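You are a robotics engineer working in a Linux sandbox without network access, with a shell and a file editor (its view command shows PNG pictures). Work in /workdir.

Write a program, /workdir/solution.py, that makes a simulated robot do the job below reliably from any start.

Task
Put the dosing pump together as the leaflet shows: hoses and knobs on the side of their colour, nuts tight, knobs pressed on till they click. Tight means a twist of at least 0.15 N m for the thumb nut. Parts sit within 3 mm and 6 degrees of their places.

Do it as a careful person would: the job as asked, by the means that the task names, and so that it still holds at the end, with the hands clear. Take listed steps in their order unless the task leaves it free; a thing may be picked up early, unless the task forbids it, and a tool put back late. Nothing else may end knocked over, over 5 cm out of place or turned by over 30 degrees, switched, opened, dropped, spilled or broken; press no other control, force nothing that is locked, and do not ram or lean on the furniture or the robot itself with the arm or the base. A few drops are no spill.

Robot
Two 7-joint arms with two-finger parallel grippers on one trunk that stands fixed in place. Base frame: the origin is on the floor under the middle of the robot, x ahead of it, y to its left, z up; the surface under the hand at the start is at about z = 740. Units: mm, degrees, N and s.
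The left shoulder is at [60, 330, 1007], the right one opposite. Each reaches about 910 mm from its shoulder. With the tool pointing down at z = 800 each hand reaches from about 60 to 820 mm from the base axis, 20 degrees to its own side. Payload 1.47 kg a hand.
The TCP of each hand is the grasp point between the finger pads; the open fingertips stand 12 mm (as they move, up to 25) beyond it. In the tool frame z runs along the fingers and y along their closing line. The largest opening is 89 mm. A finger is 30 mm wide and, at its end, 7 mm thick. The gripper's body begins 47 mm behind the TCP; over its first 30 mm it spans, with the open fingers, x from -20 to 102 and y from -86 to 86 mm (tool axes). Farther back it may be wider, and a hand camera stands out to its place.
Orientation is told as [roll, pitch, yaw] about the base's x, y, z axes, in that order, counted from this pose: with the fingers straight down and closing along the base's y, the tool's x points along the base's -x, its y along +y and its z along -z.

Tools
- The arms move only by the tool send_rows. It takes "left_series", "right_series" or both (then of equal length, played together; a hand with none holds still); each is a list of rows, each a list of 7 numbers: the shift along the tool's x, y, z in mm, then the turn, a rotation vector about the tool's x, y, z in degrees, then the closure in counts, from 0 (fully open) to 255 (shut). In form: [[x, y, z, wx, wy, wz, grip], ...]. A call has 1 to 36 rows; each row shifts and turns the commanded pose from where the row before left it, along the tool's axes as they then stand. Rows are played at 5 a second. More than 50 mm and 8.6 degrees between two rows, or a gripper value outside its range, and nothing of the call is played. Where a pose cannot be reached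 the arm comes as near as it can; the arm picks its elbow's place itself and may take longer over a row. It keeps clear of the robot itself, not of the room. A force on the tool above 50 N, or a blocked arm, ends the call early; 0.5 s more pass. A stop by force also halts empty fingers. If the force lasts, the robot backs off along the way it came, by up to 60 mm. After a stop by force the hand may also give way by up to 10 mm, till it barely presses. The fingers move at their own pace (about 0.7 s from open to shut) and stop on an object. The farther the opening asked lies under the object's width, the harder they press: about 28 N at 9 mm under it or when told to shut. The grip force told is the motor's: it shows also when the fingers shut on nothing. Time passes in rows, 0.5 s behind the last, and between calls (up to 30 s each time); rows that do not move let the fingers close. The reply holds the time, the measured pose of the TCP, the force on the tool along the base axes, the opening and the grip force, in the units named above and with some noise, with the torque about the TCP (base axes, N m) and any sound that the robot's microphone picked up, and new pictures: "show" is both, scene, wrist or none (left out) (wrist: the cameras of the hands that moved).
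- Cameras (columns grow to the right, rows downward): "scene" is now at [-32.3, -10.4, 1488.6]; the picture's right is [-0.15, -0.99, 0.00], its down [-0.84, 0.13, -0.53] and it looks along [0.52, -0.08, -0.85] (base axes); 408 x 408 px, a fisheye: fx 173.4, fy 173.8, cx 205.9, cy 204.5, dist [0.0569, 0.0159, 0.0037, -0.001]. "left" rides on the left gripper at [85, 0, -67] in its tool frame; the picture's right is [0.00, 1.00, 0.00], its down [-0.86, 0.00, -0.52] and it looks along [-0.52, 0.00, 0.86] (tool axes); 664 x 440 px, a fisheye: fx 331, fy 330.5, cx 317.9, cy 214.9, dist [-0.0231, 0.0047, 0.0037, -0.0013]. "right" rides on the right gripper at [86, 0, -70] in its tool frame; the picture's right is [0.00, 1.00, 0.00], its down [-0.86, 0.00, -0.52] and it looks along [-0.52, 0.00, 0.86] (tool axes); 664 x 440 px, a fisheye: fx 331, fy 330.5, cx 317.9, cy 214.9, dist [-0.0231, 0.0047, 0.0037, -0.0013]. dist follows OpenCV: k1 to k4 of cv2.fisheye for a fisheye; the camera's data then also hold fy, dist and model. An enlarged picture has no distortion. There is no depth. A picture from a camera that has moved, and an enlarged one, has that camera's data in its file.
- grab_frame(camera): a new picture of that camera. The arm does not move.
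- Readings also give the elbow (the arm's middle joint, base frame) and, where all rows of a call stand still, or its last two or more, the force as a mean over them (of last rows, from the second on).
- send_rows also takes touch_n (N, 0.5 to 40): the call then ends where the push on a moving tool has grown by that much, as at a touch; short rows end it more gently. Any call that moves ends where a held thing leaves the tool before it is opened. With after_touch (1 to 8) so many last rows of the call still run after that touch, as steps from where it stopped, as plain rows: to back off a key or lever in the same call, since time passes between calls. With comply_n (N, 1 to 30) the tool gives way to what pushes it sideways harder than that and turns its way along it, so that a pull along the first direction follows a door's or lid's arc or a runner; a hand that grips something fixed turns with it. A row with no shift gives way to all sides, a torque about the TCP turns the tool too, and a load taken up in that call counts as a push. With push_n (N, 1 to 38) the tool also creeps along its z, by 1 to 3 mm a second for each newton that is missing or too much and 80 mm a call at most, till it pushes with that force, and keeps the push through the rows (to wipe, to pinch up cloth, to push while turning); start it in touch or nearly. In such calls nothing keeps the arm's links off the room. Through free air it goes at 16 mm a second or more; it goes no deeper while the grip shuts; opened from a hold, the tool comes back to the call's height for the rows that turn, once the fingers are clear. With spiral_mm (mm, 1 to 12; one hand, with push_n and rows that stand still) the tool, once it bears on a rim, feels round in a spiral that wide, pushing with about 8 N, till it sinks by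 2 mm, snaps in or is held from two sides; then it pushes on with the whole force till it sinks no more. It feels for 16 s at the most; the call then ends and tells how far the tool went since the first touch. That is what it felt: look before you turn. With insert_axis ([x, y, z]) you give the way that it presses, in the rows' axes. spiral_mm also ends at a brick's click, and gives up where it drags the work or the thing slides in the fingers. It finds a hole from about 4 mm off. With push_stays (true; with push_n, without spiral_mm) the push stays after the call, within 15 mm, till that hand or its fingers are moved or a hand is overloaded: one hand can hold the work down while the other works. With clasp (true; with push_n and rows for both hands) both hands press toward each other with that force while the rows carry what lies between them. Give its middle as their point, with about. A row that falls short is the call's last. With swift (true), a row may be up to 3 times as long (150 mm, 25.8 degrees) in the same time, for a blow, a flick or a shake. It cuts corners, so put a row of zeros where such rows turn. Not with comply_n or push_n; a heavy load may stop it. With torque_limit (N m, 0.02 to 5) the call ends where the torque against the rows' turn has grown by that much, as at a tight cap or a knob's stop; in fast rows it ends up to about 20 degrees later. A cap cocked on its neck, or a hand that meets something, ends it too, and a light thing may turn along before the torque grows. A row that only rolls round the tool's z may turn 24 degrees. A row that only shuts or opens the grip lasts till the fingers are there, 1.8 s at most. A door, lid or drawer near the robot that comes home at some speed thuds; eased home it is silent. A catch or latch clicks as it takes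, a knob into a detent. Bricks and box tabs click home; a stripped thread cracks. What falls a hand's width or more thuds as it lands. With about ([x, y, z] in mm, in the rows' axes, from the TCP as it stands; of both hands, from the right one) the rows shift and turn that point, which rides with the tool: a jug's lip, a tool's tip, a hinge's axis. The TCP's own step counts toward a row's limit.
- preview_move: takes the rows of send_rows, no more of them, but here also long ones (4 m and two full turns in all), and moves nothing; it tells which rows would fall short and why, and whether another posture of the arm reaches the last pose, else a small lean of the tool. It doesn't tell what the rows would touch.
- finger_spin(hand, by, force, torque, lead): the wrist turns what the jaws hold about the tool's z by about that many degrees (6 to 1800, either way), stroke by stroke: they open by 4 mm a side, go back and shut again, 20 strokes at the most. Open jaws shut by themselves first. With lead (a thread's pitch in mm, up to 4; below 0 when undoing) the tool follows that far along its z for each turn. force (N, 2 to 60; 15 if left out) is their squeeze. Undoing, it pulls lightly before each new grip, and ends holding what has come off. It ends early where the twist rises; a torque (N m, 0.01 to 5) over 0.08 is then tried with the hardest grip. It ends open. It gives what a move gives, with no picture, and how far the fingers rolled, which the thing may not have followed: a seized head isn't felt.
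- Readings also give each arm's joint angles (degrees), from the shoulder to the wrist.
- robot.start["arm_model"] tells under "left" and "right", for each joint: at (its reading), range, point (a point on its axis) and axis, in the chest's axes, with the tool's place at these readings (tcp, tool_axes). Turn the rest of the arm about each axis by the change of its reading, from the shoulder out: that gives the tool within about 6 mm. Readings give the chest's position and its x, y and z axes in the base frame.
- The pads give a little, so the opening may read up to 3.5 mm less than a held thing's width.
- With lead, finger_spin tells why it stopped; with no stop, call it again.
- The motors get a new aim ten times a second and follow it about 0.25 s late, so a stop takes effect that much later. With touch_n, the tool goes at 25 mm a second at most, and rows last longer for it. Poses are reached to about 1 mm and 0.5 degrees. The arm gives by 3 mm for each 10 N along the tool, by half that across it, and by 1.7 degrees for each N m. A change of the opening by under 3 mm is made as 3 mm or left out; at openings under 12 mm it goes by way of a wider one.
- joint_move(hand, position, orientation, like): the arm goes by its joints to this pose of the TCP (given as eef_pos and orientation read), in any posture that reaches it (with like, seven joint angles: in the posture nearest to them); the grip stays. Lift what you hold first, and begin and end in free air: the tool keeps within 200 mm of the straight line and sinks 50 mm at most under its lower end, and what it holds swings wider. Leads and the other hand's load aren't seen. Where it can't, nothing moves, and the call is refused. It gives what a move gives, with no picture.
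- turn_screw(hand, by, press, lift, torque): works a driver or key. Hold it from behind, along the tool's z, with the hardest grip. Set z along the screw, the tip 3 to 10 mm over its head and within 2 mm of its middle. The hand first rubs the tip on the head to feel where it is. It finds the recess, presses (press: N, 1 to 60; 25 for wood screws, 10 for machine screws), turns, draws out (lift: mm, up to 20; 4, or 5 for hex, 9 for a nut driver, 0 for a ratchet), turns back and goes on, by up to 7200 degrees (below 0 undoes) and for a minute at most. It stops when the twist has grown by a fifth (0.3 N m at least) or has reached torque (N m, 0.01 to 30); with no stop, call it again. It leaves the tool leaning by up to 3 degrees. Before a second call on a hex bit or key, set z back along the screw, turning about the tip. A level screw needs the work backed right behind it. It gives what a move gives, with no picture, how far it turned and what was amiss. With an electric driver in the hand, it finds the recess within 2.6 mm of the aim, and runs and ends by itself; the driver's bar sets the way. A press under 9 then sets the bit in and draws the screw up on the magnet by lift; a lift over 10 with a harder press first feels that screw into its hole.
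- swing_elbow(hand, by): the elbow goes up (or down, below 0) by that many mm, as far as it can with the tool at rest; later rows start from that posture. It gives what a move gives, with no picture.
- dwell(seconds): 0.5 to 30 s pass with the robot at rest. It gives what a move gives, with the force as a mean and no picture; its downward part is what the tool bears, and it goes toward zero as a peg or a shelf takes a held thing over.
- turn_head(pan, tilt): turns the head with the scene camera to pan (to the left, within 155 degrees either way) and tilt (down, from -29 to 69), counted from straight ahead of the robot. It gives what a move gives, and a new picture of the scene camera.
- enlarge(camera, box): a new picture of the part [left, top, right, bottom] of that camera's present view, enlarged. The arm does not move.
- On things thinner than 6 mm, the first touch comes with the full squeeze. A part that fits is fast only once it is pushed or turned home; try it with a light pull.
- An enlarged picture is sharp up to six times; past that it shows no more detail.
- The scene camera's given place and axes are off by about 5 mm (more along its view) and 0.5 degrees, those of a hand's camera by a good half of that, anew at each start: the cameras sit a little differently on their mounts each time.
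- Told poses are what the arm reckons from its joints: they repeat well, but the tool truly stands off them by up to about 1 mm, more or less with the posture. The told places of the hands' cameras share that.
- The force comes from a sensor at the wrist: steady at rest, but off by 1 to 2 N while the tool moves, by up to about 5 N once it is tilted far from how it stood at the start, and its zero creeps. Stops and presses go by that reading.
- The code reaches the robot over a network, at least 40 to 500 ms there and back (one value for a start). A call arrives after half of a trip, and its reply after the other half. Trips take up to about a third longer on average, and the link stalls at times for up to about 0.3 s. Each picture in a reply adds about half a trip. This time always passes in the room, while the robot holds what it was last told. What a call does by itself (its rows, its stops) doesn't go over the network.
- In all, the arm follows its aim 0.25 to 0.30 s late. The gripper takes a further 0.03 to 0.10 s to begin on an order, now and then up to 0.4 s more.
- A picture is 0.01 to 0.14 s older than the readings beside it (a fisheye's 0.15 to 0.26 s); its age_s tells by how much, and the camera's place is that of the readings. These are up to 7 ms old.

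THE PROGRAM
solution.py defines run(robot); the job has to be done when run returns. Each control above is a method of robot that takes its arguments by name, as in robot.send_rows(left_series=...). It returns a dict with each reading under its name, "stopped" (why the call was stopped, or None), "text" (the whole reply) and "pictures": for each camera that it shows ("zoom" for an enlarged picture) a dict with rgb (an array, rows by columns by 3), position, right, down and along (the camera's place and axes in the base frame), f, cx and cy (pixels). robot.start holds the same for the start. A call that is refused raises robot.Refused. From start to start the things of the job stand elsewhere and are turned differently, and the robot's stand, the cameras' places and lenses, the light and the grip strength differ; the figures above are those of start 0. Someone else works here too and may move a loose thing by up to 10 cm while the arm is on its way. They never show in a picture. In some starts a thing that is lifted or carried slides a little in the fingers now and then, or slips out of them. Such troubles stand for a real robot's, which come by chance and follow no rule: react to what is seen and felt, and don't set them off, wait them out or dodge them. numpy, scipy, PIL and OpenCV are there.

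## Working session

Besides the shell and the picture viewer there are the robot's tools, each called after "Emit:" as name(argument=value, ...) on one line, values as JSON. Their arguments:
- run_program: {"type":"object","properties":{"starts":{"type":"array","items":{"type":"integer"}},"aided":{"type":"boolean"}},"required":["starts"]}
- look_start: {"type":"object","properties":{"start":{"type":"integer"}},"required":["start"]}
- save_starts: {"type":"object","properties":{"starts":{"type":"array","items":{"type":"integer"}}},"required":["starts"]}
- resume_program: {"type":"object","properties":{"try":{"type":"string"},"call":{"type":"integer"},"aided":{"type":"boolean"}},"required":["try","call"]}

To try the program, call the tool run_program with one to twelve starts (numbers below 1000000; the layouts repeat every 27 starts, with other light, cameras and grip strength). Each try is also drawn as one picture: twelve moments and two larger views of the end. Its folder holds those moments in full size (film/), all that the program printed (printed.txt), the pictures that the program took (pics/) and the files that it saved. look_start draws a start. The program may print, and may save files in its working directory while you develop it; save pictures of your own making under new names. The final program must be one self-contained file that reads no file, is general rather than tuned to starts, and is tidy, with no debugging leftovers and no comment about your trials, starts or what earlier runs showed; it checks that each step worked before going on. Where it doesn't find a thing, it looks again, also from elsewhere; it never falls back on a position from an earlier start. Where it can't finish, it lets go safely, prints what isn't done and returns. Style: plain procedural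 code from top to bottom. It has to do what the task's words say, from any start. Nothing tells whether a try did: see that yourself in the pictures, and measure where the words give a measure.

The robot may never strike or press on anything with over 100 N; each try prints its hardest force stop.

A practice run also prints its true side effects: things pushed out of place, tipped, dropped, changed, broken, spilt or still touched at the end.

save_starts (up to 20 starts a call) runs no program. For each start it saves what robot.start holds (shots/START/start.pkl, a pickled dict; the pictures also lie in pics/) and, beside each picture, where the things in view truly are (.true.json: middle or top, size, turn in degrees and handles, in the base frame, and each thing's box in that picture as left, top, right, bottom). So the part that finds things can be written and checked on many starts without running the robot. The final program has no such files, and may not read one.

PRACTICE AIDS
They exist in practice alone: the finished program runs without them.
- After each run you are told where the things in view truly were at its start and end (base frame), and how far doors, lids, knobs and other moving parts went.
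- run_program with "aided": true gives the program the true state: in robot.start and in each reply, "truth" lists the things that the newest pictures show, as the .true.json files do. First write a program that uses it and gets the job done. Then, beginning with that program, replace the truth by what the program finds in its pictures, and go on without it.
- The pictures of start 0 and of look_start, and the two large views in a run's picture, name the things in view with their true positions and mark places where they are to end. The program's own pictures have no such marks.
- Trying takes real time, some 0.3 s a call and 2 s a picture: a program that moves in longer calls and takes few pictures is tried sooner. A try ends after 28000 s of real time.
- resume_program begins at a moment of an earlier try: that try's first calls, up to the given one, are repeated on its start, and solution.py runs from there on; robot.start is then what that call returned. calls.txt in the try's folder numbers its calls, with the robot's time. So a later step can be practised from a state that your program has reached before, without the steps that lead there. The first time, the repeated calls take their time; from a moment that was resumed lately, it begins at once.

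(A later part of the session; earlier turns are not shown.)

Emit:
run_program(starts=[81,85,86,87,90,91,92,94], aided=true)

```text
start 81: the program ran to its end; ended at 1009 s after 460 calls; force stops 0; side effects: none; picture: runs/017_start81/film.png
truly, at the start (base frame, mm): dosing pump middle [592.0, 54.0, 792.0], turned -157.0 degrees; pump rotor middle [526.0, 258.0, 756.0], turned -84.0 degrees; pump roller middle [500.0, 321.0, 753.0], turned -84.0 degrees; pump roller middle [550.0, 326.0, 753.0], turned -84.0 degrees; yellow pump hose middle [642.0, 285.0, 755.0], turned -84.0 degrees; pump cover middle [633.0, 400.0, 765.0], turned -84.0 degrees; pump rotor middle [515.0, -150.0, 756.0], turned -90.0 degrees; pump roller middle [495.0, -215.0, 753.0], turned -90.0 degrees; pump roller middle [545.0, -215.0, 753.0], turned -90.0 degrees; blue pump hose middle [632.0, -165.0, 755.0], turned -90.0 degrees; pump cover middle [635.0, -280.0, 765.0], turned -90.0 degrees; thumb nut middle [500.0, 371.0, 750.0], turned -84.0 degrees; yellow speed knob middle [530.0, 424.0, 753.0], turned -84.0 degrees; thumb nut middle [500.0, -265.0, 750.0], turned -90.0 degrees; blue speed knob middle [535.0, -315.0, 753.0], turned -90.0 degrees; brown rinse aid tray middle [580.0, -225.0, 746.0], turned -90.0 degrees
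truly, at the end (base frame, mm): dosing pump middle [592.0, 53.0, 792.0], turned -157.0 degrees; pump rotor middle [659.0, 49.0, 804.0], turned 23.0 degrees; pump roller middle [647.0, 44.0, 804.0], turned 119.0 degrees; pump roller middle [672.0, 54.0, 804.0], turned -62.0 degrees; yellow pump hose middle [654.0, 60.0, 803.0], turned -157.0 degrees; pump cover middle [660.0, 44.0, 813.0], turned -159.0 degrees; pump rotor middle [548.0, 3.0, 804.0], turned -161.0 degrees; pump roller middle [561.0, 7.0, 804.0], turned -92.0 degrees; pump roller middle [535.0, -1.0, 804.0], turned 103.0 degrees; blue pump hose middle [543.0, 14.0, 803.0], turned -157.0 degrees; pump cover middle [551.0, -2.0, 813.0], turned -157.0 degrees; thumb nut middle [659.0, 49.0, 840.0], turned -115.0 degrees; yellow speed knob middle [593.0, 121.0, 801.0], turned -121.0 degrees; thumb nut middle [548.0, 3.0, 840.0], turned -81.0 degrees; blue speed knob middle [543.0, 100.0, 801.0], turned -67.0 degrees; spray rose middle [540.0, -555.0, 754.0], turned -90.0 degrees
The pump is put together.

start 85: the program ran to its end; ended at 908 s after 448 calls; force stops 0; side effects: none; picture: runs/017_start85/film.png
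truly, at the start (base frame, mm): dosing pump middle [540.0, -33.0, 792.0], turned 86.0 degrees; pump rotor middle [515.0, 170.0, 756.0], turned -90.0 degrees; pump roller middle [495.0, 235.0, 753.0], turned -90.0 degrees; pump roller middle [545.0, 235.0, 753.0], turned -90.0 degrees; yellow pump hose middle [632.0, 185.0, 755.0], turned -90.0 degrees; pump cover middle [635.0, 300.0, 765.0], turned -90.0 degrees; pump rotor middle [515.0, -250.0, 756.0], turned -90.0 degrees; pump roller middle [495.0, -315.0, 753.0], turned -90.0 degrees; pump roller middle [545.0, -315.0, 753.0], turned -90.0 degrees; blue pump hose middle [632.0, -265.0, 755.0], turned -90.0 degrees; pump cover middle [635.0, -380.0, 765.0], turned -90.0 degrees; thumb nut middle [500.0, 285.0, 750.0], turned -90.0 degrees; yellow speed knob middle [535.0, 335.0, 753.0], turned -90.0 degrees; thumb nut middle [500.0, -365.0, 750.0], turned -90.0 degrees; blue speed knob middle [535.0, -415.0, 753.0], turned -90.0 degrees; brown detergent tray middle [580.0, 245.0, 746.0], turned -90.0 degrees
truly, at the end (base frame, mm): dosing pump middle [539.0, -32.0, 792.0], turned 86.0 degrees; pump rotor middle [514.0, 30.0, 804.0], turned -94.0 degrees; pump roller middle [505.0, -103.0, 804.0], turned -163.0 degrees; pump roller middle [514.0, 16.0, 804.0], turned -164.0 degrees; yellow pump hose middle [518.0, -91.0, 803.0], turned 86.0 degrees; pump cover middle [500.0, -89.0, 813.0], turned 87.0 degrees; pump rotor middle [505.0, -90.0, 804.0], turned -94.0 degrees; pump roller middle [516.0, 44.0, 804.0], turned -4.0 degrees; pump roller middle [507.0, -76.0, 804.0], turned -3.0 degrees; blue pump hose middle [527.0, 29.0, 803.0], turned 86.0 degrees; pump cover middle [510.0, 30.0, 813.0], turned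 85.0 degrees; thumb nut middle [505.0, -90.0, 840.0], turned -158.0 degrees; yellow speed knob middle [599.0, -64.0, 801.0], turned -144.0 degrees; thumb nut middle [514.0, 30.0, 840.0], turned -106.0 degrees; blue speed knob middle [603.0, -10.0, 801.0], turned -65.0 degrees; spray rose middle [540.0, -655.0, 754.0], turned -90.0 degrees
The pump is put together.

start 86: the program ran to its end; ended at 1124 s after 458 calls; force stops 0; side effects: none; picture: runs/017_start86/film.png
truly, at the start (base frame, mm): dosing pump middle [544.0, -37.0, 792.0], turned -6.0 degrees; pump rotor middle [513.0, 230.0, 756.0], turned -92.0 degrees; pump roller middle [495.0, 295.0, 753.0], turned -92.0 degrees; pump roller middle [545.0, 294.0, 753.0], turned -92.0 degrees; yellow pump hose middle [630.0, 241.0, 755.0], turned -92.0 degrees; pump cover middle [637.0, 356.0, 765.0], turned -92.0 degrees; pump rotor middle [515.0, -200.0, 756.0], turned -90.0 degrees; pump roller middle [495.0, -265.0, 753.0], turned -90.0 degrees; pump roller middle [545.0, -265.0, 753.0], turned -90.0 degrees; blue pump hose middle [632.0, -215.0, 755.0], turned -90.0 degrees; pump cover middle [635.0, -330.0, 765.0], turned -90.0 degrees; thumb nut middle [501.0, 345.0, 750.0], turned -92.0 degrees; yellow speed knob middle [538.0, 394.0, 753.0], turned -92.0 degrees; thumb nut middle [500.0, -315.0, 750.0], turned -90.0 degrees; blue speed knob middle [535.0, -365.0, 753.0], turned -90.0 degrees; brown detergent tray middle [580.0, 302.0, 746.0], turned -92.0 degrees
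truly, at the end (base frame, mm): dosing pump middle [544.0, -37.0, 792.0], turned -6.0 degrees; pump rotor middle [488.0, 0.0, 804.0], turned -6.0 degrees; pump roller middle [594.0, -12.0, 804.0], turned -106.0 degrees; pump roller middle [502.0, -2.0, 804.0], turned -97.0 degrees; yellow pump hose middle [487.0, -13.0, 803.0], turned -6.0 degrees; pump cover middle [608.0, -8.0, 813.0], turned -6.0 degrees; pump rotor middle [607.0, -13.0, 804.0], turned -6.0 degrees; pump roller middle [621.0, -15.0, 804.0], turned -96.0 degrees; pump roller middle [474.0, 1.0, 804.0], turned 109.0 degrees; blue pump hose middle [606.0, -26.0, 803.0], turned -6.0 degrees; pump cover middle [488.0, 5.0, 813.0], turned -5.0 degrees; thumb nut middle [607.0, -13.0, 840.0], turned -127.0 degrees; yellow speed knob middle [511.0, -95.0, 801.0], turned -131.0 degrees; thumb nut middle [488.0, -1.0, 840.0], turned -48.0 degrees; blue speed knob middle [565.0, -101.0, 801.0], turned -76.0 degrees; spray rose middle [540.0, -605.0, 754.0], turned -90.0 degrees
The pump is put together.

start 87: the program ran to its end; ended at 932 s after 467 calls; force stops 0; side effects: none; picture: runs/017_start87/film.png
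truly, at the start (base frame, mm): dosing pump middle [574.0, -87.0, 792.0], turned -89.0 degrees; pump rotor middle [517.0, 128.0, 756.0], turned -89.0 degrees; pump roller middle [496.0, 192.0, 753.0], turned -89.0 degrees; pump roller middle [546.0, 193.0, 753.0], turned -89.0 degrees; yellow pump hose middle [634.0, 144.0, 755.0], turned -89.0 degrees; pump cover middle [635.0, 259.0, 765.0], turned -89.0 degrees; pump rotor middle [515.0, -300.0, 756.0], turned -90.0 degrees; pump roller middle [495.0, -365.0, 753.0], turned -90.0 degrees; pump roller middle [545.0, -365.0, 753.0], turned -90.0 degrees; blue pump hose middle [632.0, -315.0, 755.0], turned -90.0 degrees; pump cover middle [635.0, -430.0, 765.0], turned -90.0 degrees; thumb nut middle [501.0, 242.0, 750.0], turned -89.0 degrees; yellow speed knob middle [535.0, 293.0, 753.0], turned -89.0 degrees; thumb nut middle [500.0, -415.0, 750.0], turned -90.0 degrees; blue speed knob middle [535.0, -465.0, 753.0], turned -90.0 degrees; brown rinse aid tray middle [580.0, -375.0, 746.0], turned -90.0 degrees
truly, at the end (base frame, mm): dosing pump middle [571.0, -89.0, 792.0], turned -88.0 degrees; pump rotor middle [599.0, -29.0, 804.0], turned -88.0 degrees; pump roller middle [603.0, -134.0, 804.0], turned -63.0 degrees; pump roller middle [600.0, -43.0, 804.0], turned -145.0 degrees; yellow pump hose middle [587.0, -29.0, 803.0], turned -88.0 degrees; pump cover middle [605.0, -29.0, 813.0], turned -89.0 degrees; pump rotor middle [603.0, -148.0, 804.0], turned 92.0 degrees; pump roller middle [599.0, -15.0, 804.0], turned 2.0 degrees; pump roller middle [604.0, -162.0, 804.0], turned -119.0 degrees; blue pump hose middle [591.0, -149.0, 803.0], turned -88.0 degrees; pump cover middle [608.0, -148.0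, 813.0], turned -89.0 degrees; thumb nut middle [599.0, -28.0, 840.0], turned -115.0 degrees; yellow speed knob middle [508.0, -64.0, 801.0], turned -117.0 degrees; thumb nut middle [603.0, -148.0, 840.0], turned -76.0 degrees; blue speed knob middle [510.0, -118.0, 801.0], turned -78.0 degrees; brown rinse aid tray middle [580.0, -375.0, 746.0], turned -90.0 degrees
The pump is put together.

start 90: the program ran to its end; ended at 911 s after 459 calls; force stops 0; side effects: none; picture: runs/017_start90/film.png
truly, at the start (base frame, mm): dosing pump middle [612.0, -92.0, 792.0], turned -41.0 degrees; pump rotor middle [615.0, 120.0, 756.0], turned -90.0 degrees; pump roller middle [595.0, 185.0, 753.0], turned -90.0 degrees; pump roller middle [645.0, 185.0, 753.0], turned -90.0 degrees; yellow pump hose middle [732.0, 135.0, 755.0], turned -90.0 degrees; pump cover middle [735.0, 250.0, 765.0], turned -90.0 degrees; pump rotor middle [615.0, -300.0, 756.0], turned -90.0 degrees; pump roller middle [595.0, -365.0, 753.0], turned -90.0 degrees; pump roller middle [645.0, -365.0, 753.0], turned -90.0 degrees; blue pump hose middle [732.0, -315.0, 755.0], turned -90.0 degrees; pump cover middle [735.0, -430.0, 765.0], turned -90.0 degrees; thumb nut middle [600.0, 235.0, 750.0], turned -90.0 degrees; yellow speed knob middle [635.0, 285.0, 753.0], turned -90.0 degrees; thumb nut middle [600.0, -415.0, 750.0], turned -90.0 degrees; blue speed knob middle [635.0, -465.0, 753.0], turned -90.0 degrees; brown detergent tray middle [680.0, 195.0, 746.0], turned -90.0 degrees
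truly, at the end (base frame, mm): dosing pump middle [611.0, -91.0, 792.0], turned -41.0 degrees; pump rotor middle [586.0, -29.0, 804.0], turned -41.0 degrees; pump roller middle [597.0, -38.0, 804.0], turned -111.0 degrees; pump roller middle [575.0, -20.0, 804.0], turned -111.0 degrees; yellow pump hose middle [578.0, -38.0, 803.0], turned -41.0 degrees; pump cover middle [589.0, -25.0, 813.0], turned -41.0 degrees; pump rotor middle [676.0, -107.0, 804.0], turned -40.0 degrees; pump roller middle [687.0, -116.0, 804.0], turned -73.0 degrees; pump roller middle [666.0, -98.0, 804.0], turned 46.0 degrees; blue pump hose middle [668.0, -117.0, 803.0], turned -41.0 degrees; pump cover middle [679.0, -103.0, 813.0], turned -41.0 degrees; thumb nut middle [585.0, -29.0, 840.0], turned -122.0 degrees; yellow speed knob middle [550.0, -120.0, 801.0], turned -151.0 degrees; thumb nut middle [676.0, -107.0, 840.0], turned -86.0 degrees; blue speed knob middle [591.0, -155.0, 801.0], turned -71.0 degrees; spray rose middle [640.0, -705.0, 754.0], turned -90.0 degrees
The pump is put together.

start 91: the program ran to its end; ended at 1030 s after 449 calls; force stops 0; side effects: none; picture: runs/017_start91/film.png
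truly, at the start (base frame, mm): dosing pump middle [571.0, -88.0, 792.0], turned -180.0 degrees; pump rotor middle [570.0, 120.0, 756.0], turned -90.0 degrees; pump roller middle [551.0, 186.0, 753.0], turned -90.0 degrees; pump roller middle [601.0, 185.0, 753.0], turned -90.0 degrees; yellow pump hose middle [688.0, 135.0, 755.0], turned -90.0 degrees; pump cover middle [691.0, 250.0, 765.0], turned -90.0 degrees; pump rotor middle [565.0, -300.0, 756.0], turned -90.0 degrees; pump roller middle [545.0, -365.0, 753.0], turned -90.0 degrees; pump roller middle [595.0, -365.0, 753.0], turned -90.0 degrees; blue pump hose middle [682.0, -315.0, 755.0], turned -90.0 degrees; pump cover middle [685.0, -430.0, 765.0], turned -90.0 degrees; thumb nut middle [556.0, 236.0, 750.0], turned -90.0 degrees; yellow speed knob middle [591.0, 285.0, 753.0], turned -90.0 degrees; thumb nut middle [550.0, -415.0, 750.0], turned -90.0 degrees; blue speed knob middle [585.0, -465.0, 753.0], turned -90.0 degrees; brown detergent tray middle [636.0, 195.0, 746.0], turned -90.0 degrees
truly, at the end (base frame, mm): dosing pump middle [571.0, -88.0, 792.0], turned -180.0 degrees; pump rotor middle [511.0, -118.0, 804.0], turned -1.0 degrees; pump roller middle [497.0, -117.0, 804.0], turned 111.0 degrees; pump roller middle [525.0, -118.0, 804.0], turned -70.0 degrees; yellow pump hose middle [631.0, -106.0, 803.0], turned -180.0 degrees; pump cover middle [511.0, -124.0, 813.0], turned -180.0 degrees; pump rotor middle [631.0, -119.0, 804.0], turned -180.0 degrees; pump roller middle [645.0, -119.0, 804.0], turned -90.0 degrees; pump roller middle [617.0, -119.0, 804.0], turned -90.0 degrees; blue pump hose middle [511.0, -106.0, 803.0], turned -180.0 degrees; pump cover middle [630.0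, -123.0, 813.0], turned 179.0 degrees; thumb nut middle [511.0, -118.0, 840.0], turned -125.0 degrees; yellow speed knob middle [598.0, -26.0, 801.0], turned -130.0 degrees; thumb nut middle [631.0, -118.0, 840.0], turned -61.0 degrees; blue speed knob middle [544.0, -26.0, 801.0], turned -50.0 degrees; spray rose middle [590.0, -705.0, 754.0], turned -90.0 degrees
The pump is put together.

start 92: the program ran to its end; ended at 1060 s after 460 calls; force stops 0; side effects: none; picture: runs/017_start92/film.png
truly, at the start (base frame, mm): dosing pump middle [499.0, -37.0, 792.0], turned -164.0 degrees; pump rotor middle [529.0, 159.0, 756.0], turned -80.0 degrees; pump roller middle [497.0, 219.0, 753.0], turned -80.0 degrees; pump roller middle [547.0, 228.0, 753.0], turned -80.0 degrees; yellow pump hose middle [642.0, 194.0, 755.0], turned -80.0 degrees; pump cover middle [624.0, 308.0, 765.0], turned -80.0 degrees; pump rotor middle [527.0, -244.0, 756.0], turned -99.0 degrees; pump roller middle [497.0, -305.0, 753.0], turned -99.0 degrees; pump roller middle [547.0, -313.0, 753.0], turned -99.0 degrees; blue pump hose middle [641.0, -277.0, 755.0], turned -99.0 degrees; pump cover middle [625.0, -391.0, 765.0], turned -99.0 degrees; thumb nut middle [493.0, 269.0, 750.0], turned -80.0 degrees; yellow speed knob middle [519.0, 325.0, 753.0], turned -80.0 degrees; thumb nut middle [494.0, -355.0, 750.0], turned -99.0 degrees; blue speed knob middle [521.0, -410.0, 753.0], turned -99.0 degrees; brown detergent tray middle [579.0, 244.0, 746.0], turned -80.0 degrees
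truly, at the end (base frame, mm): dosing pump middle [498.0, -36.0, 792.0], turned -165.0 degrees; pump rotor middle [563.0, -49.0, 804.0], turned -165.0 degrees; pump roller middle [435.0, -84.0, 804.0], turned 132.0 degrees; pump roller middle [550.0, -53.0, 804.0], turned 124.0 degrees; yellow pump hose middle [560.0, -37.0, 803.0], turned -165.0 degrees; pump cover middle [448.0, -86.0, 813.0], turned -167.0 degrees; pump rotor middle [448.0, -81.0, 804.0], turned -165.0 degrees; pump roller middle [462.0, -77.0, 804.0], turned -85.0 degrees; pump roller middle [576.0, -45.0, 804.0], turned -87.0 degrees; blue pump hose middle [445.0, -68.0, 803.0], turned -165.0 degrees; pump cover middle [565.0, -54.0, 813.0], turned -164.0 degrees; thumb nut middle [563.0, -49.0, 840.0], turned -110.0 degrees; yellow speed knob middle [508.0, 31.0, 801.0], turned -104.0 degrees; thumb nut middle [447.0, -81.0, 840.0], turned -99.0 degrees; blue speed knob middle [455.0, 17.0, 801.0], turned -45.0 degrees; spray rose middle [540.0, -655.0, 754.0], turned -90.0 degrees
The pump is put together.

start 94: the program ran to its end; ended at 926 s after 485 calls; force stops 0; side effects: none; picture: runs/017_start94/film.png
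truly, at the start (base frame, mm): dosing pump middle [561.0, -56.0, 792.0], turned 166.0 degrees; pump rotor middle [515.0, 170.0, 756.0], turned -90.0 degrees; pump roller middle [495.0, 235.0, 753.0], turned -90.0 degrees; pump roller middle [545.0, 235.0, 753.0], turned -90.0 degrees; yellow pump hose middle [632.0, 185.0, 755.0], turned -90.0 degrees; pump cover middle [635.0, 300.0, 765.0], turned -90.0 degrees; pump rotor middle [524.0, -246.0, 756.0], turned -96.0 degrees; pump roller middle [497.0, -308.0, 753.0], turned -96.0 degrees; pump roller middle [547.0, -313.0, 753.0], turned -96.0 degrees; blue pump hose middle [639.0, -273.0, 755.0], turned -96.0 degrees; pump cover middle [630.0, -388.0, 765.0], turned -96.0 degrees; thumb nut middle [500.0, 285.0, 750.0], turned -90.0 degrees; yellow speed knob middle [535.0, 335.0, 753.0], turned -90.0 degrees; thumb nut middle [497.0, -358.0, 750.0], turned -96.0 degrees; blue speed knob middle [527.0, -412.0, 753.0], turned -96.0 degrees; brown detergent tray middle [580.0, 245.0, 746.0], turned -90.0 degrees
truly, at the end (base frame, mm): dosing pump middle [561.0, -57.0, 792.0], turned 166.0 degrees; pump rotor middle [496.0, -72.0, 804.0], turned 167.0 degrees; pump roller middle [509.0, -75.0, 804.0], turned -82.0 degrees; pump roller middle [482.0, -69.0, 804.0], turned -83.0 degrees; yellow pump hose middle [615.0, -88.0, 803.0], turned 167.0 degrees; pump cover middle [494.0, -77.0, 813.0], turned 166.0 degrees; pump rotor middle [612.0, -100.0, 804.0], turned 163.0 degrees; pump roller middle [625.0, -103.0, 804.0], turned -113.0 degrees; pump roller middle [598.0, -95.0, 804.0], turned 70.0 degrees; blue pump hose middle [499.0, -60.0, 803.0], turned 166.0 degrees; pump cover middle [610.0, -105.0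, 813.0], turned 167.0 degrees; thumb nut middle [495.0, -72.0, 840.0], turned -162.0 degrees; yellow speed knob middle [535.0, 335.0, 753.0], turned -90.0 degrees; thumb nut middle [612.0, -100.0, 840.0], turned -85.0 degrees; blue speed knob middle [549.0, 10.0, 801.0], turned -71.0 degrees; spray rose middle [540.0, -655.0, 754.0], turned -90.0 degrees
Stopped: a knob would not go to its seat. Not fitted: knob
```

```bash
cd /workdir; ls; wc -l src/*; cat runs/017_start94/log.txt | tail -80
```

```text
build.sh
dev
old1
old2
pics
runs
shots
solution.py
src
start0
tab.py
v.png
v1.png
v2.png
   93 src/a_head.py
  189 src/b_shapes.py
  134 src/c_motion.py
  235 src/d_vision.py
  198 src/e_find.py
  101 src/f_plan.py
  304 src/g_steps.py
 1254 total
[624|344] pump [-0.15 -0.19  0.2 ] [-0.03  0.01  0.05] 0.72
[624|345] seated nut 0 [ 0.  -0.  -0.4] -0.0 0.72
[624|345] == install nut yellow right [ 499. -359.  744.] 140 [ 0.  0. 40.] 38 0.0
[632|350] loose nut 5 [0.53 1.21 0.  ] 0.0 0.65
[635|353] loose nut 1.5 [0.31 0.05 0.  ] 0.0 0.8
[639|355] grip 25.0 28.0 [-0.1  0.3  0.8] [-0.   0.4 -0. ]
[639|356] held nut [-0.   0.1  0.2] [-0.2 -0. ] 0.69
[645|361] held nut [-0.1 -0.  -0.1] [-0. -0.] 0.84
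[645|362] pump [-0.37  1.04 -0.08] [-0.01  0.03 -0.24] 0.84
[648|364] lined [ 0.05 -0.03 14.07]
[650|365] down [-0.18  0.3   5.96] [ 0.  -0.3  0.9]
[655|371] pump [-0.05  0.03 -0.18] [0.   0.04 0.05] 0.85
[655|372] seated nut 5.7 [-0.2  0.3  5.8] 0.0 0.8
[724|377]    > finger_spin ['fingers rolled: 1090.0', 'strokes: 7']
[724|377] spun [ 0.8  0.2 -0.7] [-0.4  0.1  0.6]
[783|378]    > finger_spin ['fingers rolled: 880.0', 'strokes: 6']
[783|378] spun [ 0.2 -0.1 -2.6] [-0.5  0.   0.6]
[808|379]    > finger_spin ['fingers rolled: 154.0', 'strokes: 3', 'stopped: the twist at the wrist rose to the torque asked for']
[808|379] spun [-0.3 -0.3 -3.1] [-0.1  0.   0.6]
[811|384] pump [-0.53  0.87  0.09] [-0.08  0.05 -0.17] 0.67
[811|385] seated nut 0 [ 0.1 -0.2  0.1] 0.0 0.64
[811|385] == install knob blue right [ 526. -414.  744.] 140 [ 0.  0. 40.] 36 0.02
[818|389] loose knob 5 [ 0.1  -2.35  0.  ] 0.0 0.81
[821|392] loose knob 1.5 [-0.12  0.15  0.  ] 0.0 0.86
[825|394] grip 22.1 28.0 [-0.1 -0.1  0.3] [-0.1  0.3 -0.3]
[825|395] held knob [ 0.   0.1 -0. ] [ 0. -0.] 0.72
[833|400] held knob [-0.3  0.  -0.5] [ 0.1 -0. ] 0.49
[833|401] pump [ 0.16  0.33 -0.53] [ 0.18  0.04 -0.09] 0.89
[836|403] lined [ 0.09 -0.05 15.55]
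[838|404] down [0.07 0.04 8.95] [-0.5  0.1  0.5]
[841|405]    > send_rows ['the right tool went since the first touch: [-0.6, -0.5, -7.5]', 'stopped in row 5 (right hand): it sank and bears again, or is held from two sides; the commanded pose is now the measured one']
[841|405] spiral [0.17 0.3  1.53] [-0.2  0.   1.8]
[846|411] pump [-0.28 -0.5   0.5 ] [0.02 0.09 0.03] 0.94
[846|412] seated knob 0.5 [-0.2  0.3  0.8] 0.0 0.8
[854|415]    > send_rows ['heard: snap']
[854|415] pressed [ 0.6  0.5 -0.4] [-0.2 -0.4  1.4]
[855|416] == install knob yellow left [532. 334. 744.] 180 [0. 0. 0.] 36 0.03
[862|421] loose knob 5 [-4.33 -2.    0.  ] 0.0 0.3
[862|421] LOST knob [532. 334. 744.]
[865|424] found knob yellow [532. 334. 744.] 0 [0.7]
[865|424] == install knob yellow left [532. 334. 744.] 180 [0. 0. 0.] 36 0.03
[868|427] loose knob 5 [-3.8  -3.04  0.  ] 0.0 0.28
[868|427] LOST knob [532. 334. 744.]
[872|430] found knob yellow [530. 335. 744.] 0 [0.4]
[872|430] == install knob yellow left [530. 335. 744.] 180 [0. 0. 0.] 36 0.03
[875|433] loose knob 5 [-5.   -1.41  0.  ] 0.0 0.3
[875|433] LOST knob [530. 335. 744.]
[878|436] found knob yellow [532. 334. 744.] 0 [0.1]
[878|436] == install knob yellow left [532. 334. 744.] 180 [0. 0. 0.] 36 0.03
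[881|439] loose knob 5 [-3.41 -3.2   0.  ] 0.0 0.3
[881|439] LOST knob [532. 334. 744.]
[883|442] found knob yellow [532. 334. 744.] 0 [-0.2]
[883|442] == install knob yellow left [532. 334. 744.] 180 [0. 0. 0.] 36 0.03
[886|445] loose knob 5 [-3.68 -3.15  0.  ] 0.0 0.25
[886|445] LOST knob [532. 334. 744.]
[889|448] found knob yellow [532. 334. 744.] 0 [-0.5]
[889|448] == install knob yellow left [532. 334. 744.] 180 [0. 0. 0.] 36 0.03
[892|451] loose knob 5 [-3.74 -2.88  0.  ] 0.0 0.3
[892|451] LOST knob [532. 334. 744.]
[895|454] found knob yellow [530. 335. 744.] 0 [-0.8]
[895|454] == install knob yellow left [530. 335. 744.] 180 [0. 0. 0.] 36 0.03
[898|457] loose knob 5 [-4.94 -1.56  0.  ] 0.0 0.3
[898|457] LOST knob [530. 335. 744.]
[901|460] found knob yellow [532. 334. 744.] 0 [-1.1]
[901|460] == install knob yellow left [532. 334. 744.] 180 [0. 0. 0.] 36 0.03
[904|463] loose knob 5 [-3.5 -2.7  0. ] 0.0 0.3
[904|463] LOST knob [532. 334. 744.]
[907|466] found knob yellow [532. 334. 744.] 0 [-1.4]
[907|466] == install knob yellow left [532. 334. 744.] 180 [0. 0. 0.] 36 0.03
[910|469] loose knob 5 [-3.78 -3.04  0.  ] 0.0 0.31
[910|469] LOST knob [532. 334. 744.]
[912|472] found knob yellow [530. 335. 744.] 0 [-1.7]
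[912|472] == install knob yellow left [530. 335. 744.] 180 [0. 0. 0.] 36 0.03
[915|475] loose knob 5 [-5.12 -1.35  0.  ] 0.0 0.29
[915|475] LOST knob [530. 335. 744.]
[918|478] found knob yellow [532. 334. 744.] 0 [-2.0]
[918|478] == install knob yellow left [532. 334. 744.] 180 [0. 0. 0.] 36 0.03
[921|481] loose knob 5 [-3.5  -2.86  0.  ] 0.0 0.38
[921|481] LOST knob [532. 334. 744.]
[924|484] found knob yellow [530. 335. 744.] 0 [-2.3]
```

```bash
cd /workdir; cat src/a_head.py src/b_shapes.py src/c_motion.py
```

```text
"""Assembles the twin dosing pump: rotors, rollers, hoses, covers, thumb nuts, knobs.

Poses are 4 x 4 matrices in the base frame (mm). A part's frame has its origin in the middle of
its underside; the pump's frame has its origin in the middle of its deck, with x toward the blue
side and y toward the pump heads. Things are spotted by their colours and then measured by fitting
the outline of their shape to enlarged pictures of the hand cameras.
"""
from itertools import islice, product
from types import SimpleNamespace

import cv2
import numpy as np
from scipy.ndimage import gaussian_filter1d, map_coordinates
from scipy.optimize import linear_sum_assignment
from scipy.spatial.transform import Rotation

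HANDS = ("left", "right")
TABLE = 740.0
TRAY = TABLE + 4
DECK = TABLE + 52
LOOK_Z = 900.0
TRAVEL_Z = 935.0
HOVER = 15.0
SECOND_LOOK = 30.0
DETOUR = 100.0
MAX_STRETCH = 640.0
MAX_TWIST = 160.0
NUT_TORQUE = 0.22
FINGERS_DOWN = np.diag([-1.0, 1.0, -1.0, 1.0])

job = SimpleNamespace()


class Trouble(Exception):
    """The job cannot go on; the text says why."""


class Lost(Trouble):
    """A part is not where it should be."""


# ---------------------------------------------------------------- poses

def shift(x=0.0, y=0.0, z=0.0):
    pose = np.eye(4)
    pose[:3, 3] = x, y, z
    return pose


def turn(x=0.0, y=0.0, z=0.0):
    pose = np.eye(4)
    pose[:3, :3] = cv2.Rodrigues(np.radians([x, y, z]))[0]
    return pose


def nudge(six):
    return shift(*six[:3]) @ turn(*six[3:])


def inverse(pose):
    return np.linalg.inv(pose)


def apply(pose, points):
    return np.asarray(points, float) @ pose[:3, :3].T + pose[:3, 3]


def rotvec(pose):
    return Rotation.from_matrix(pose[:3, :3]).as_rotvec(degrees=True)


def heading(vector):
    return np.degrees(np.arctan2(vector[1], vector[0]))


def apart(pose, other):
    """The level distance between two poses."""
    return float(np.linalg.norm(pose[:2, 3] - other[:2, 3]))


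def level(pose):
    """The upright pose at the same place and with the same heading."""
    return shift(*pose[:3, 3]) @ turn(z=heading(pose[:3, 0]))


def raised(pose, by):
    return shift(z=by) @ pose


def at_height(pose, z):
    return raised(pose, z - pose[2, 3])


# ---------------------------------------------------------------- shapes
# A shape is a list of convex solids: (corners, colour, layer). A solid hides the outline of
# those on its own or a lower layer; one without a colour only hides.

SIDE = {"yellow": -1, "blue": 1}
HEAD = {colour: shift(60 * side, 30, 0) for colour, side in SIDE.items()}
SOCKET = {colour: shift(60 * side, -10, 0) for colour, side in SIDE.items()}
KNOB_SHAFT = {colour: shift(27 * side, -62, 0) for colour, side in SIDE.items()}

# The parts, in the leaflet's order. width: between the pads; tip: the fingertips' height on the part;
# entry: how far above its seat it comes near other things; rest: how far above its seat it rests
# before it is made fast; spins: turns that leave it the same; the others: how the hand may stand on it.
ALL_ROUND = range(0, 360, 20)
KINDS = {name: SimpleNamespace(**dict(zip(("width", "tip", "entry", "rest", "spins", "headings", "tilts", "asides"), row)))
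         for name, *row in (
             ("rotor", 18, 5, 52, 0, (0, 180), (0, 180), (0, 10, 20), (0, -6, 6)),
             ("roller", 15, 8.5, 40, 0, ALL_ROUND, (0, 180), (0,), (-8.5,)),
             ("hose", 12, 8, 20, 0, (0,), (0, 90, 180, 270), (0, 8, 16), (0,)),
             ("cover", 20, 31.5, 25, 0, (0,), ALL_ROUND, (0, 8, 16), (0,)),
             ("nut", 24, 2, 10, 5.7, ALL_ROUND, range(0, 360, 40), (0,), (0, -5, 5)),
             ("knob", 22, 3, 11, 0.5, ALL_ROUND, range(0, 360, 40), (0, 10, 20), (0, -5, 5)))}
ROUND = ("roller", "nut", "knob")
# Large parts come first, so that their details are not taken for small parts.
STOCK = (("cover", [None] * 2), ("hose", SIDE), ("rotor", [None] * 2), ("knob", SIDE), ("nut", [None] * 2),
         ("roller", [None] * 4))


def box(x0, x1, y0, y1, z0, z1):
    return np.array([[x, y, z] for x in (x0, x1) for y in (y0, y1) for z in (z0, z1)], float)


def lathe(profile, x=0.0, y=0.0, sides=40):
    a = np.arange(sides) * 2 * np.pi / sides
    return np.vstack([np.c_[x + r * np.cos(a), y + r * np.sin(a), np.full(sides, z)] for r, z in profile])


def horseshoe(radius, legs, z, count=17):
    """Points along a half circle on the +y side, with straight legs toward -y."""
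    a = np.linspace(0, np.pi, count)
    arc = np.c_[radius * np.cos(a), radius * np.sin(a)]
    return np.c_[np.vstack([[radius, -legs], arc, [-radius, -legs]]), np.full(count + 2, z)]


def wall(inner, outer, legs, z0, z1, colour):
    rims = np.stack([horseshoe(r, legs, z) for r in (inner, outer) for z in (z0, z1)], 1)
    return [(np.vstack(pair), colour, 0) for pair in zip(rims, rims[1:])]


def tube(path, radius, colour):
    a = np.arange(12)[:, None] * np.pi / 6
    across = np.cross(np.gradient(path, axis=0), [0, 0, 1])
    across /= np.linalg.norm(across, axis=1)[:, None]
    rims = path[:, None] + radius * (np.cos(a) * across[:, None] + np.sin(a) * [0, 0, 1])
    return [(np.vstack(pair), colour, 0) for pair in zip(rims, rims[1:])]


def placed(shape, pose):
    return [(apply(pose, corners), colour, layer) for corners, colour, layer in shape]


def opaque(shape):
    return [solid for solid in shape if solid[1] != "clear"]


def crisp(shape):
    """The shape without the outlines that are too faint on the pump."""
    return [(corners, None if colour == "beige" else colour, layer) for corners, colour, layer in opaque(shape)]


def as_hider(shape, layer):
    return [(corners, None, layer) for corners, _, _ in opaque(shape)]


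def corners_of(shape, pose):
    return apply(pose, np.vstack([solid[0] for solid in shape]))


def pump_shape():
    shape = []
    for colour, side in SIDE.items():
        frame = [box(-34.4, 34.4, y, y + 1.8, 0, 5.7) for y in (-8.4, 6.6)]
        frame += [box(x, x + 1.8, -8.4, 8.4, 0, 5.7) for x in (-34.4, 32.6)]
        shaft = [(box(-3, 3, -6, 6, 0, 18), None, 1), (lathe([(2.8, 18), (2.8, 43)], sides=16), None, 1),
                 (lathe([(2.8, 43), (2.8, 51), (1.8, 52)], sides=16), "edge", 3)]
        shape += placed([(corners, colour, 0) for corners in frame], SOCKET[colour])
        shape += placed(wall(32.1, 35, 29.8, 0, 9.5, "dark") + shaft, HEAD[colour])
        shape += placed([(lathe([(3, 0), (3, 9.8), (2, 10.8)], sides=16), "edge", 1)], KNOB_SHAFT[colour])
        shape.append((box(48 * side, 106 * side, -72, -56, 0, 0), colour, 0))
    return shape


def part_shape(kind, colour):
    if kind == "rotor":
        shape = [(lathe([(21.5, 0), (21.5, 3)], sides=64), "red", 0), (box(-6, 6, -9, 9, 3, 23.8), "red", 0),
                 (box(-3.4, 3.4, -6.4, 6.4, 23.8, 23.8), "dark", 1)]
        for x in (-14, 14):
            shape += [(lathe([(2.5, 3), (2.5, 17)], x, sides=12), None, 0),
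                      (lathe([(2.5, 17), (1.5, 18)], x, sides=20), "steel", 1)]
        return shape
    if kind == "roller":
        return [(lathe([(7.25, 0), (7.5, 0.25), (7.5, 17.5), (7, 18)]), "white", 0), (lathe([(2.95, 16.85)]), "dark", 1)]
    if kind == "hose":
        block = np.vstack([box(-32, 32, -6, 6, 1, 23), box(-31, 31, -5, 5, 0, 24)])
        barb = [(lathe([(3, 6), (3, 14)], sides=12), None, 0), (lathe([(1.5, 12), (3, 14.6), (3, 18)], sides=16), colour, 0)]
        barbs = placed(barb, shift(-27, 0, 10.5) @ turn(x=90)) + placed(barb, shift(27, 0, 10.5) @ turn(x=90))
        end = np.array([[27, 6, 10.5], [27, 8.7, 10.5]])
        path = np.vstack([end, horseshoe(27, 17.4, 4.3) + [0, 40, 0], end[::-1] * [-1, 1, 1]])
        return [(block, colour, 0)] + barbs + tube(path, 4.2, "beige")
    if kind == "cover":
        plate = np.vstack([horseshoe(38.9, 29, z, 33) for z in (28.7, 29.3)])
        boss = lathe([(10, 29.5), (10, 41.6), (9.6, 42)])
        return [(plate, "clear", 0), (boss, "black", 1), (lathe([(3.75, 41.6)]), "dark", 2)]
    if kind == "nut":
        return [(lathe([(11.4, 0), (12, 0.6), (12, 12.3), (11.4, 12.9)]), "black", 0), (lathe([(3.3, 12.4)]), "dark", 1)]
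    return [(lathe([(9.5, 0), (10.5, 1), (10.5, 16.4), (8.9, 18)]), colour, 0)]


def finger_length(opening):
    """How far the fingertips stand beyond the TCP."""
    return float(np.interp(opening, [0, 20, 30, 47, 68, 89], [24.8, 25.0, 24.6, 23.2, 19.4, 12.2]))


def finger_shape(opening):
    tip, half = finger_length(opening), opening / 2
    shape = [(box(-20, 32, -45, 45, -70, -47), None, 9)]
    for side in (-1, 1):
        pad = box(-15.5, 15.5, half * side, (half + 8) * side, tip - 30, tip)
        root = box(-15.5, 15.5, half * side, (half + 22) * side, tip - 60, tip - 30)
        shape.append((np.vstack([pad, root]), None, 9))
    return shape


def patch(x0, x1, y0, y1, z, step=1.5):
    return np.array([[x, y, z] for x in np.arange(x0, x1 + 0.1, step) for y in np.arange(y0, y1 + 0.1, step)])


def ring(inner, outer, z):
    points = patch(-outer, outer, -outer, outer, z)
    radius = np.hypot(points[:, 0], points[:, 1])
    return points[(inner <= radius) & (radius <= outer)]


def border(corners, step=3.0):
    """Points along the closed line through the corners."""
    sides = zip(corners, np.roll(corners, -1, 0))
    return np.vstack([np.linspace(a, b, int(np.linalg.norm(b - a) / step) + 1, endpoint=False) for a, b in sides])


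def rectangle(x, y, z):
    return border(np.array([[x, y, z], [-x, y, z], [-x, -y, z], [x, -y, z]], float))


def tops(shape):
    """Points along the upper rims of the solids."""
    rims = [cv2.convexHull(corners[:, :2].astype(np.float32))[:, 0] for corners, _, _ in shape]
    return np.vstack([border(np.c_[rim, np.full(len(rim), solid[0][:, 2].max())]) for rim, solid in zip(rims, shape)])


def marks(kind, colour):
    """What a thing looks like from above: (colour, weight, points that should or should not show it)."""
    if kind == "pump":
        labels = [(hue, 0.3, patch(-26, 26, -5, 5, 0) + [77 * side, -64, 0]) for hue, side in SIDE.items()]
        frames = [(hue, 0.4, apply(SOCKET[hue], rectangle(33, 7, 5))) for hue in SIDE]
        return labels + frames + [(hue, -0.3, rectangle(45, 70, 0) + [-60 * side, 0, 0]) for hue, side in SIDE.items()]
    if kind == "tray":
        return [("brown", 1, rectangle(122, 112, 4)), ("brown", -1, rectangle(138, 128, 4))]
    if kind == "rotor":
        pins = np.vstack([ring(0, 1.5, 18) + [x, 0, 0] for x in (-14, 14)])
        return [("red", 1, ring(10, 19, 3)), ("red", -1, ring(26, 30, 3)), ("red", -0.3, pins), ("white", 0.2, pins)]
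    if kind == "roller":
        return [("white", 1, ring(4.5, 6.5, 18)), ("white", -1, ring(14, 17, 9))]
    if kind == "hose":
        return [(colour, 0.7, patch(-30, 30, -3, 3, 24)), (colour, -1, rectangle(42, 22, 12)),
                ("beige", 0.4, border(horseshoe(27, 30, 6)) + [0, 40, 0])]
    if kind == "cover":
        return [("black", 0.5, ring(5, 8, 42)), ("grey", 0.8, border(horseshoe(34, 25, 29))),
                ("grey", -0.8, border(horseshoe(46, 35, 20))), ("black", -0.5, ring(22, 25, 36))]
    if kind == "nut":
        return [("black", 1, ring(5, 10, 13)), ("black", -1.5, ring(17, 20, 6))]
    return [(colour, 1, ring(0, 8, 18)), (colour, -3, ring(18, 21, 9))]


PUMP = pump_shape()
PUMP_BODY = [(box(-115, 115, -80, 80, TABLE - DECK, 0), None, 0)]
PUMP_TOPS = np.vstack([tops(PUMP_BODY), tops(PUMP) * [1, 1, 0] + [0, 0, 30]])
TRAY_BODY = [(box(-130, 130, -120, 120, 0, 9), None, 0)]
STUDS = [(apply(head, lathe([(3, 18), (3, 52)], sides=12)), None, 8) for head in HEAD.values()]


# ---------------------------------------------------------------- moving

def call(tool, **arguments):
    reply = getattr(job.robot, tool)(**arguments)
    if "left_eef_pos" in reply:
        job.reply = reply
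    job.heard += [row for row in reply["text"].splitlines() if row.startswith("heard")]
    return reply


def reading(hand, name):
    return np.array(job.reply[f"{hand}_{name}"], float)


def tool_pose(hand):
    pose = shift(*reading(hand, "eef_pos"))
    pose[:3, :3] = Rotation.from_euler("xyz", reading(hand, "orientation"), degrees=True).as_matrix()
    return pose @ FINGERS_DOWN @ job.drift[hand]


def arm_figures(hand, pose):
    """The distance from the shoulder to the wrist, and the last joint's angle, at this tool pose."""
    x, y, z = (job.shoulder[hand] - pose[:3, 3]) @ pose[:3, :3] + [0, 0, 247]
    return np.hypot(np.hypot(x, y) - 76, z), heading([-x, -y])


def reaches(hand, pose):
    stretch, twist = arm_figures(hand, pose)
    return 230 < stretch < MAX_STRETCH and abs(twist) < MAX_TWIST


def within_reach(hand, pose):
    """The pose, drawn toward the shoulder as far as it takes to reach it."""
    inward = job.shoulder[hand][:2] - pose[:2, 3]
    while arm_figures(hand, pose)[0] > MAX_STRETCH:
        pose = shift(*(3 * inward / np.linalg.norm(inward))) @ pose
    return pose


def outward_pose(hand, place, twist=0.0):
    """The tool pointing down at the place, its camera on the side away from the shoulder."""
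    return shift(*place) @ turn(z=heading(np.array(place) - job.shoulder[hand]) + 180 + twist) @ FINGERS_DOWN


def plain_posture(hand, pose):
    """Joint angles for the pose with the elbow upright."""
    wrist = apply(pose, [0, 0, -247]) - job.shoulder[hand]
    out, up = np.hypot(*wrist[:2]) - 76, wrist[2]
    span = min(np.hypot(out, up), 645)
    upper, fore = 297.7, 351.2
    at_shoulder = np.degrees(np.arccos((upper ** 2 + span ** 2 - fore ** 2) / (2 * upper * span)))
    at_elbow = np.degrees(np.arccos((upper ** 2 + fore ** 2 - span ** 2) / (2 * upper * fore)))
    second = heading([up, out]) - at_shoulder - 10.2
    fourth = 202.9 - at_elbow
    mirror = 1 if hand == "right" else -1
    last = -mirror * arm_figures(hand, pose)[1]
    return [float(angle) for angle in (mirror * heading(wrist), second, 0, fourth, 0, 180 - second - fourth, last)]


def send(hand, rows, **options):
    rows = [[float(value) for value in row] + [job.closure[hand]] for row in rows]
    return call("send_rows", **{f"{hand}_series": rows}, **options)


def line(hand, pose, step=30.0, settle=0, **options):
    """Moves the tool straight to the pose, by `step` mm a row; tells whether it got there unstopped."""
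    start, goal = (end @ inverse(job.drift[hand]) for end in (job.aim[hand], pose))
    change = inverse(start) @ goal
    way, spin = change[:3, 3], rotvec(change)
    count = int(np.ceil(max(np.linalg.norm(way) / step, np.linalg.norm(spin) / 8, 1)))
    rows = [[*(way @ turn(*spin * i / count)[:3, :3] / count), *spin / count] for i in range(count)]
    rows += [[0] * 6] * settle
    for first in range(0, len(rows), 36):
        reply = send(hand, rows[first:first + 36], **options)
        if reply["stopped"]:
            done = apply(inverse(start), reading(hand, "eef_pos")) @ way / max(way @ way, 1e-9)
            on_line = start @ shift(*way * done) @ turn(*spin * done) @ job.drift[hand]
            job.aim[hand] = on_line if "row's line" in reply["text"] else tool_pose(hand)
            return False
    job.aim[hand] = pose
    return True


def take_bearings(hand):
    """Lets the next move start from where the fingertips are, rather than from where they were sent."""
    job.aim[hand] = shift(*apply(tool_pose(hand) - job.aim[hand], [0, 0, 30])) @ job.aim[hand]


def home_in(hand, pose, step):
    """Moves through free air to the pose, and then makes up for what the arm fell short."""
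    line(hand, pose, step, settle=1)
    take_bearings(hand)
    line(hand, pose)


def rise(hand):
    """Takes the tool up to the height at which it travels."""
    for _ in range(2):
        if job.aim[hand][2, 3] < TRAVEL_Z - 15:
            line(hand, within_reach(hand, at_height(job.aim[hand], TRAVEL_Z)))


def jump(hand, pose):
    """Moves through free air by the joints, into the plain posture."""
    pose = within_reach(hand, pose)
    told = pose @ inverse(job.drift[hand]) @ FINGERS_DOWN
    angles = Rotation.from_matrix(told[:3, :3]).as_euler("xyz", degrees=True)
    try:
        reply = call("joint_move", hand=hand, position=told[:3, 3].tolist(), orientation=angles.tolist(),
                     like=plain_posture(hand, pose))
        job.aim[hand] = tool_pose(hand) if reply["stopped"] else pose
    except job.robot.Refused:
        line(hand, pose)


def park(hand):
    if not job.parked[hand]:
        rise(hand)
        jump(hand, outward_pose(hand, job.shoulder[hand] + [300, 170 if hand == "left" else -170, -10]))
        job.parked[hand] = True


def take_turn(hand):
    """Gets the other arm out of the way, and this one up."""
    park("left" if hand == "right" else "right")
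    job.parked[hand] = False
    rise(hand)


def set_fingers(hand, opening):
    job.closure[hand] = int(np.clip(round((88.8 - opening) / 0.3484), 0, 255))
    send(hand, [[0] * 6])
```

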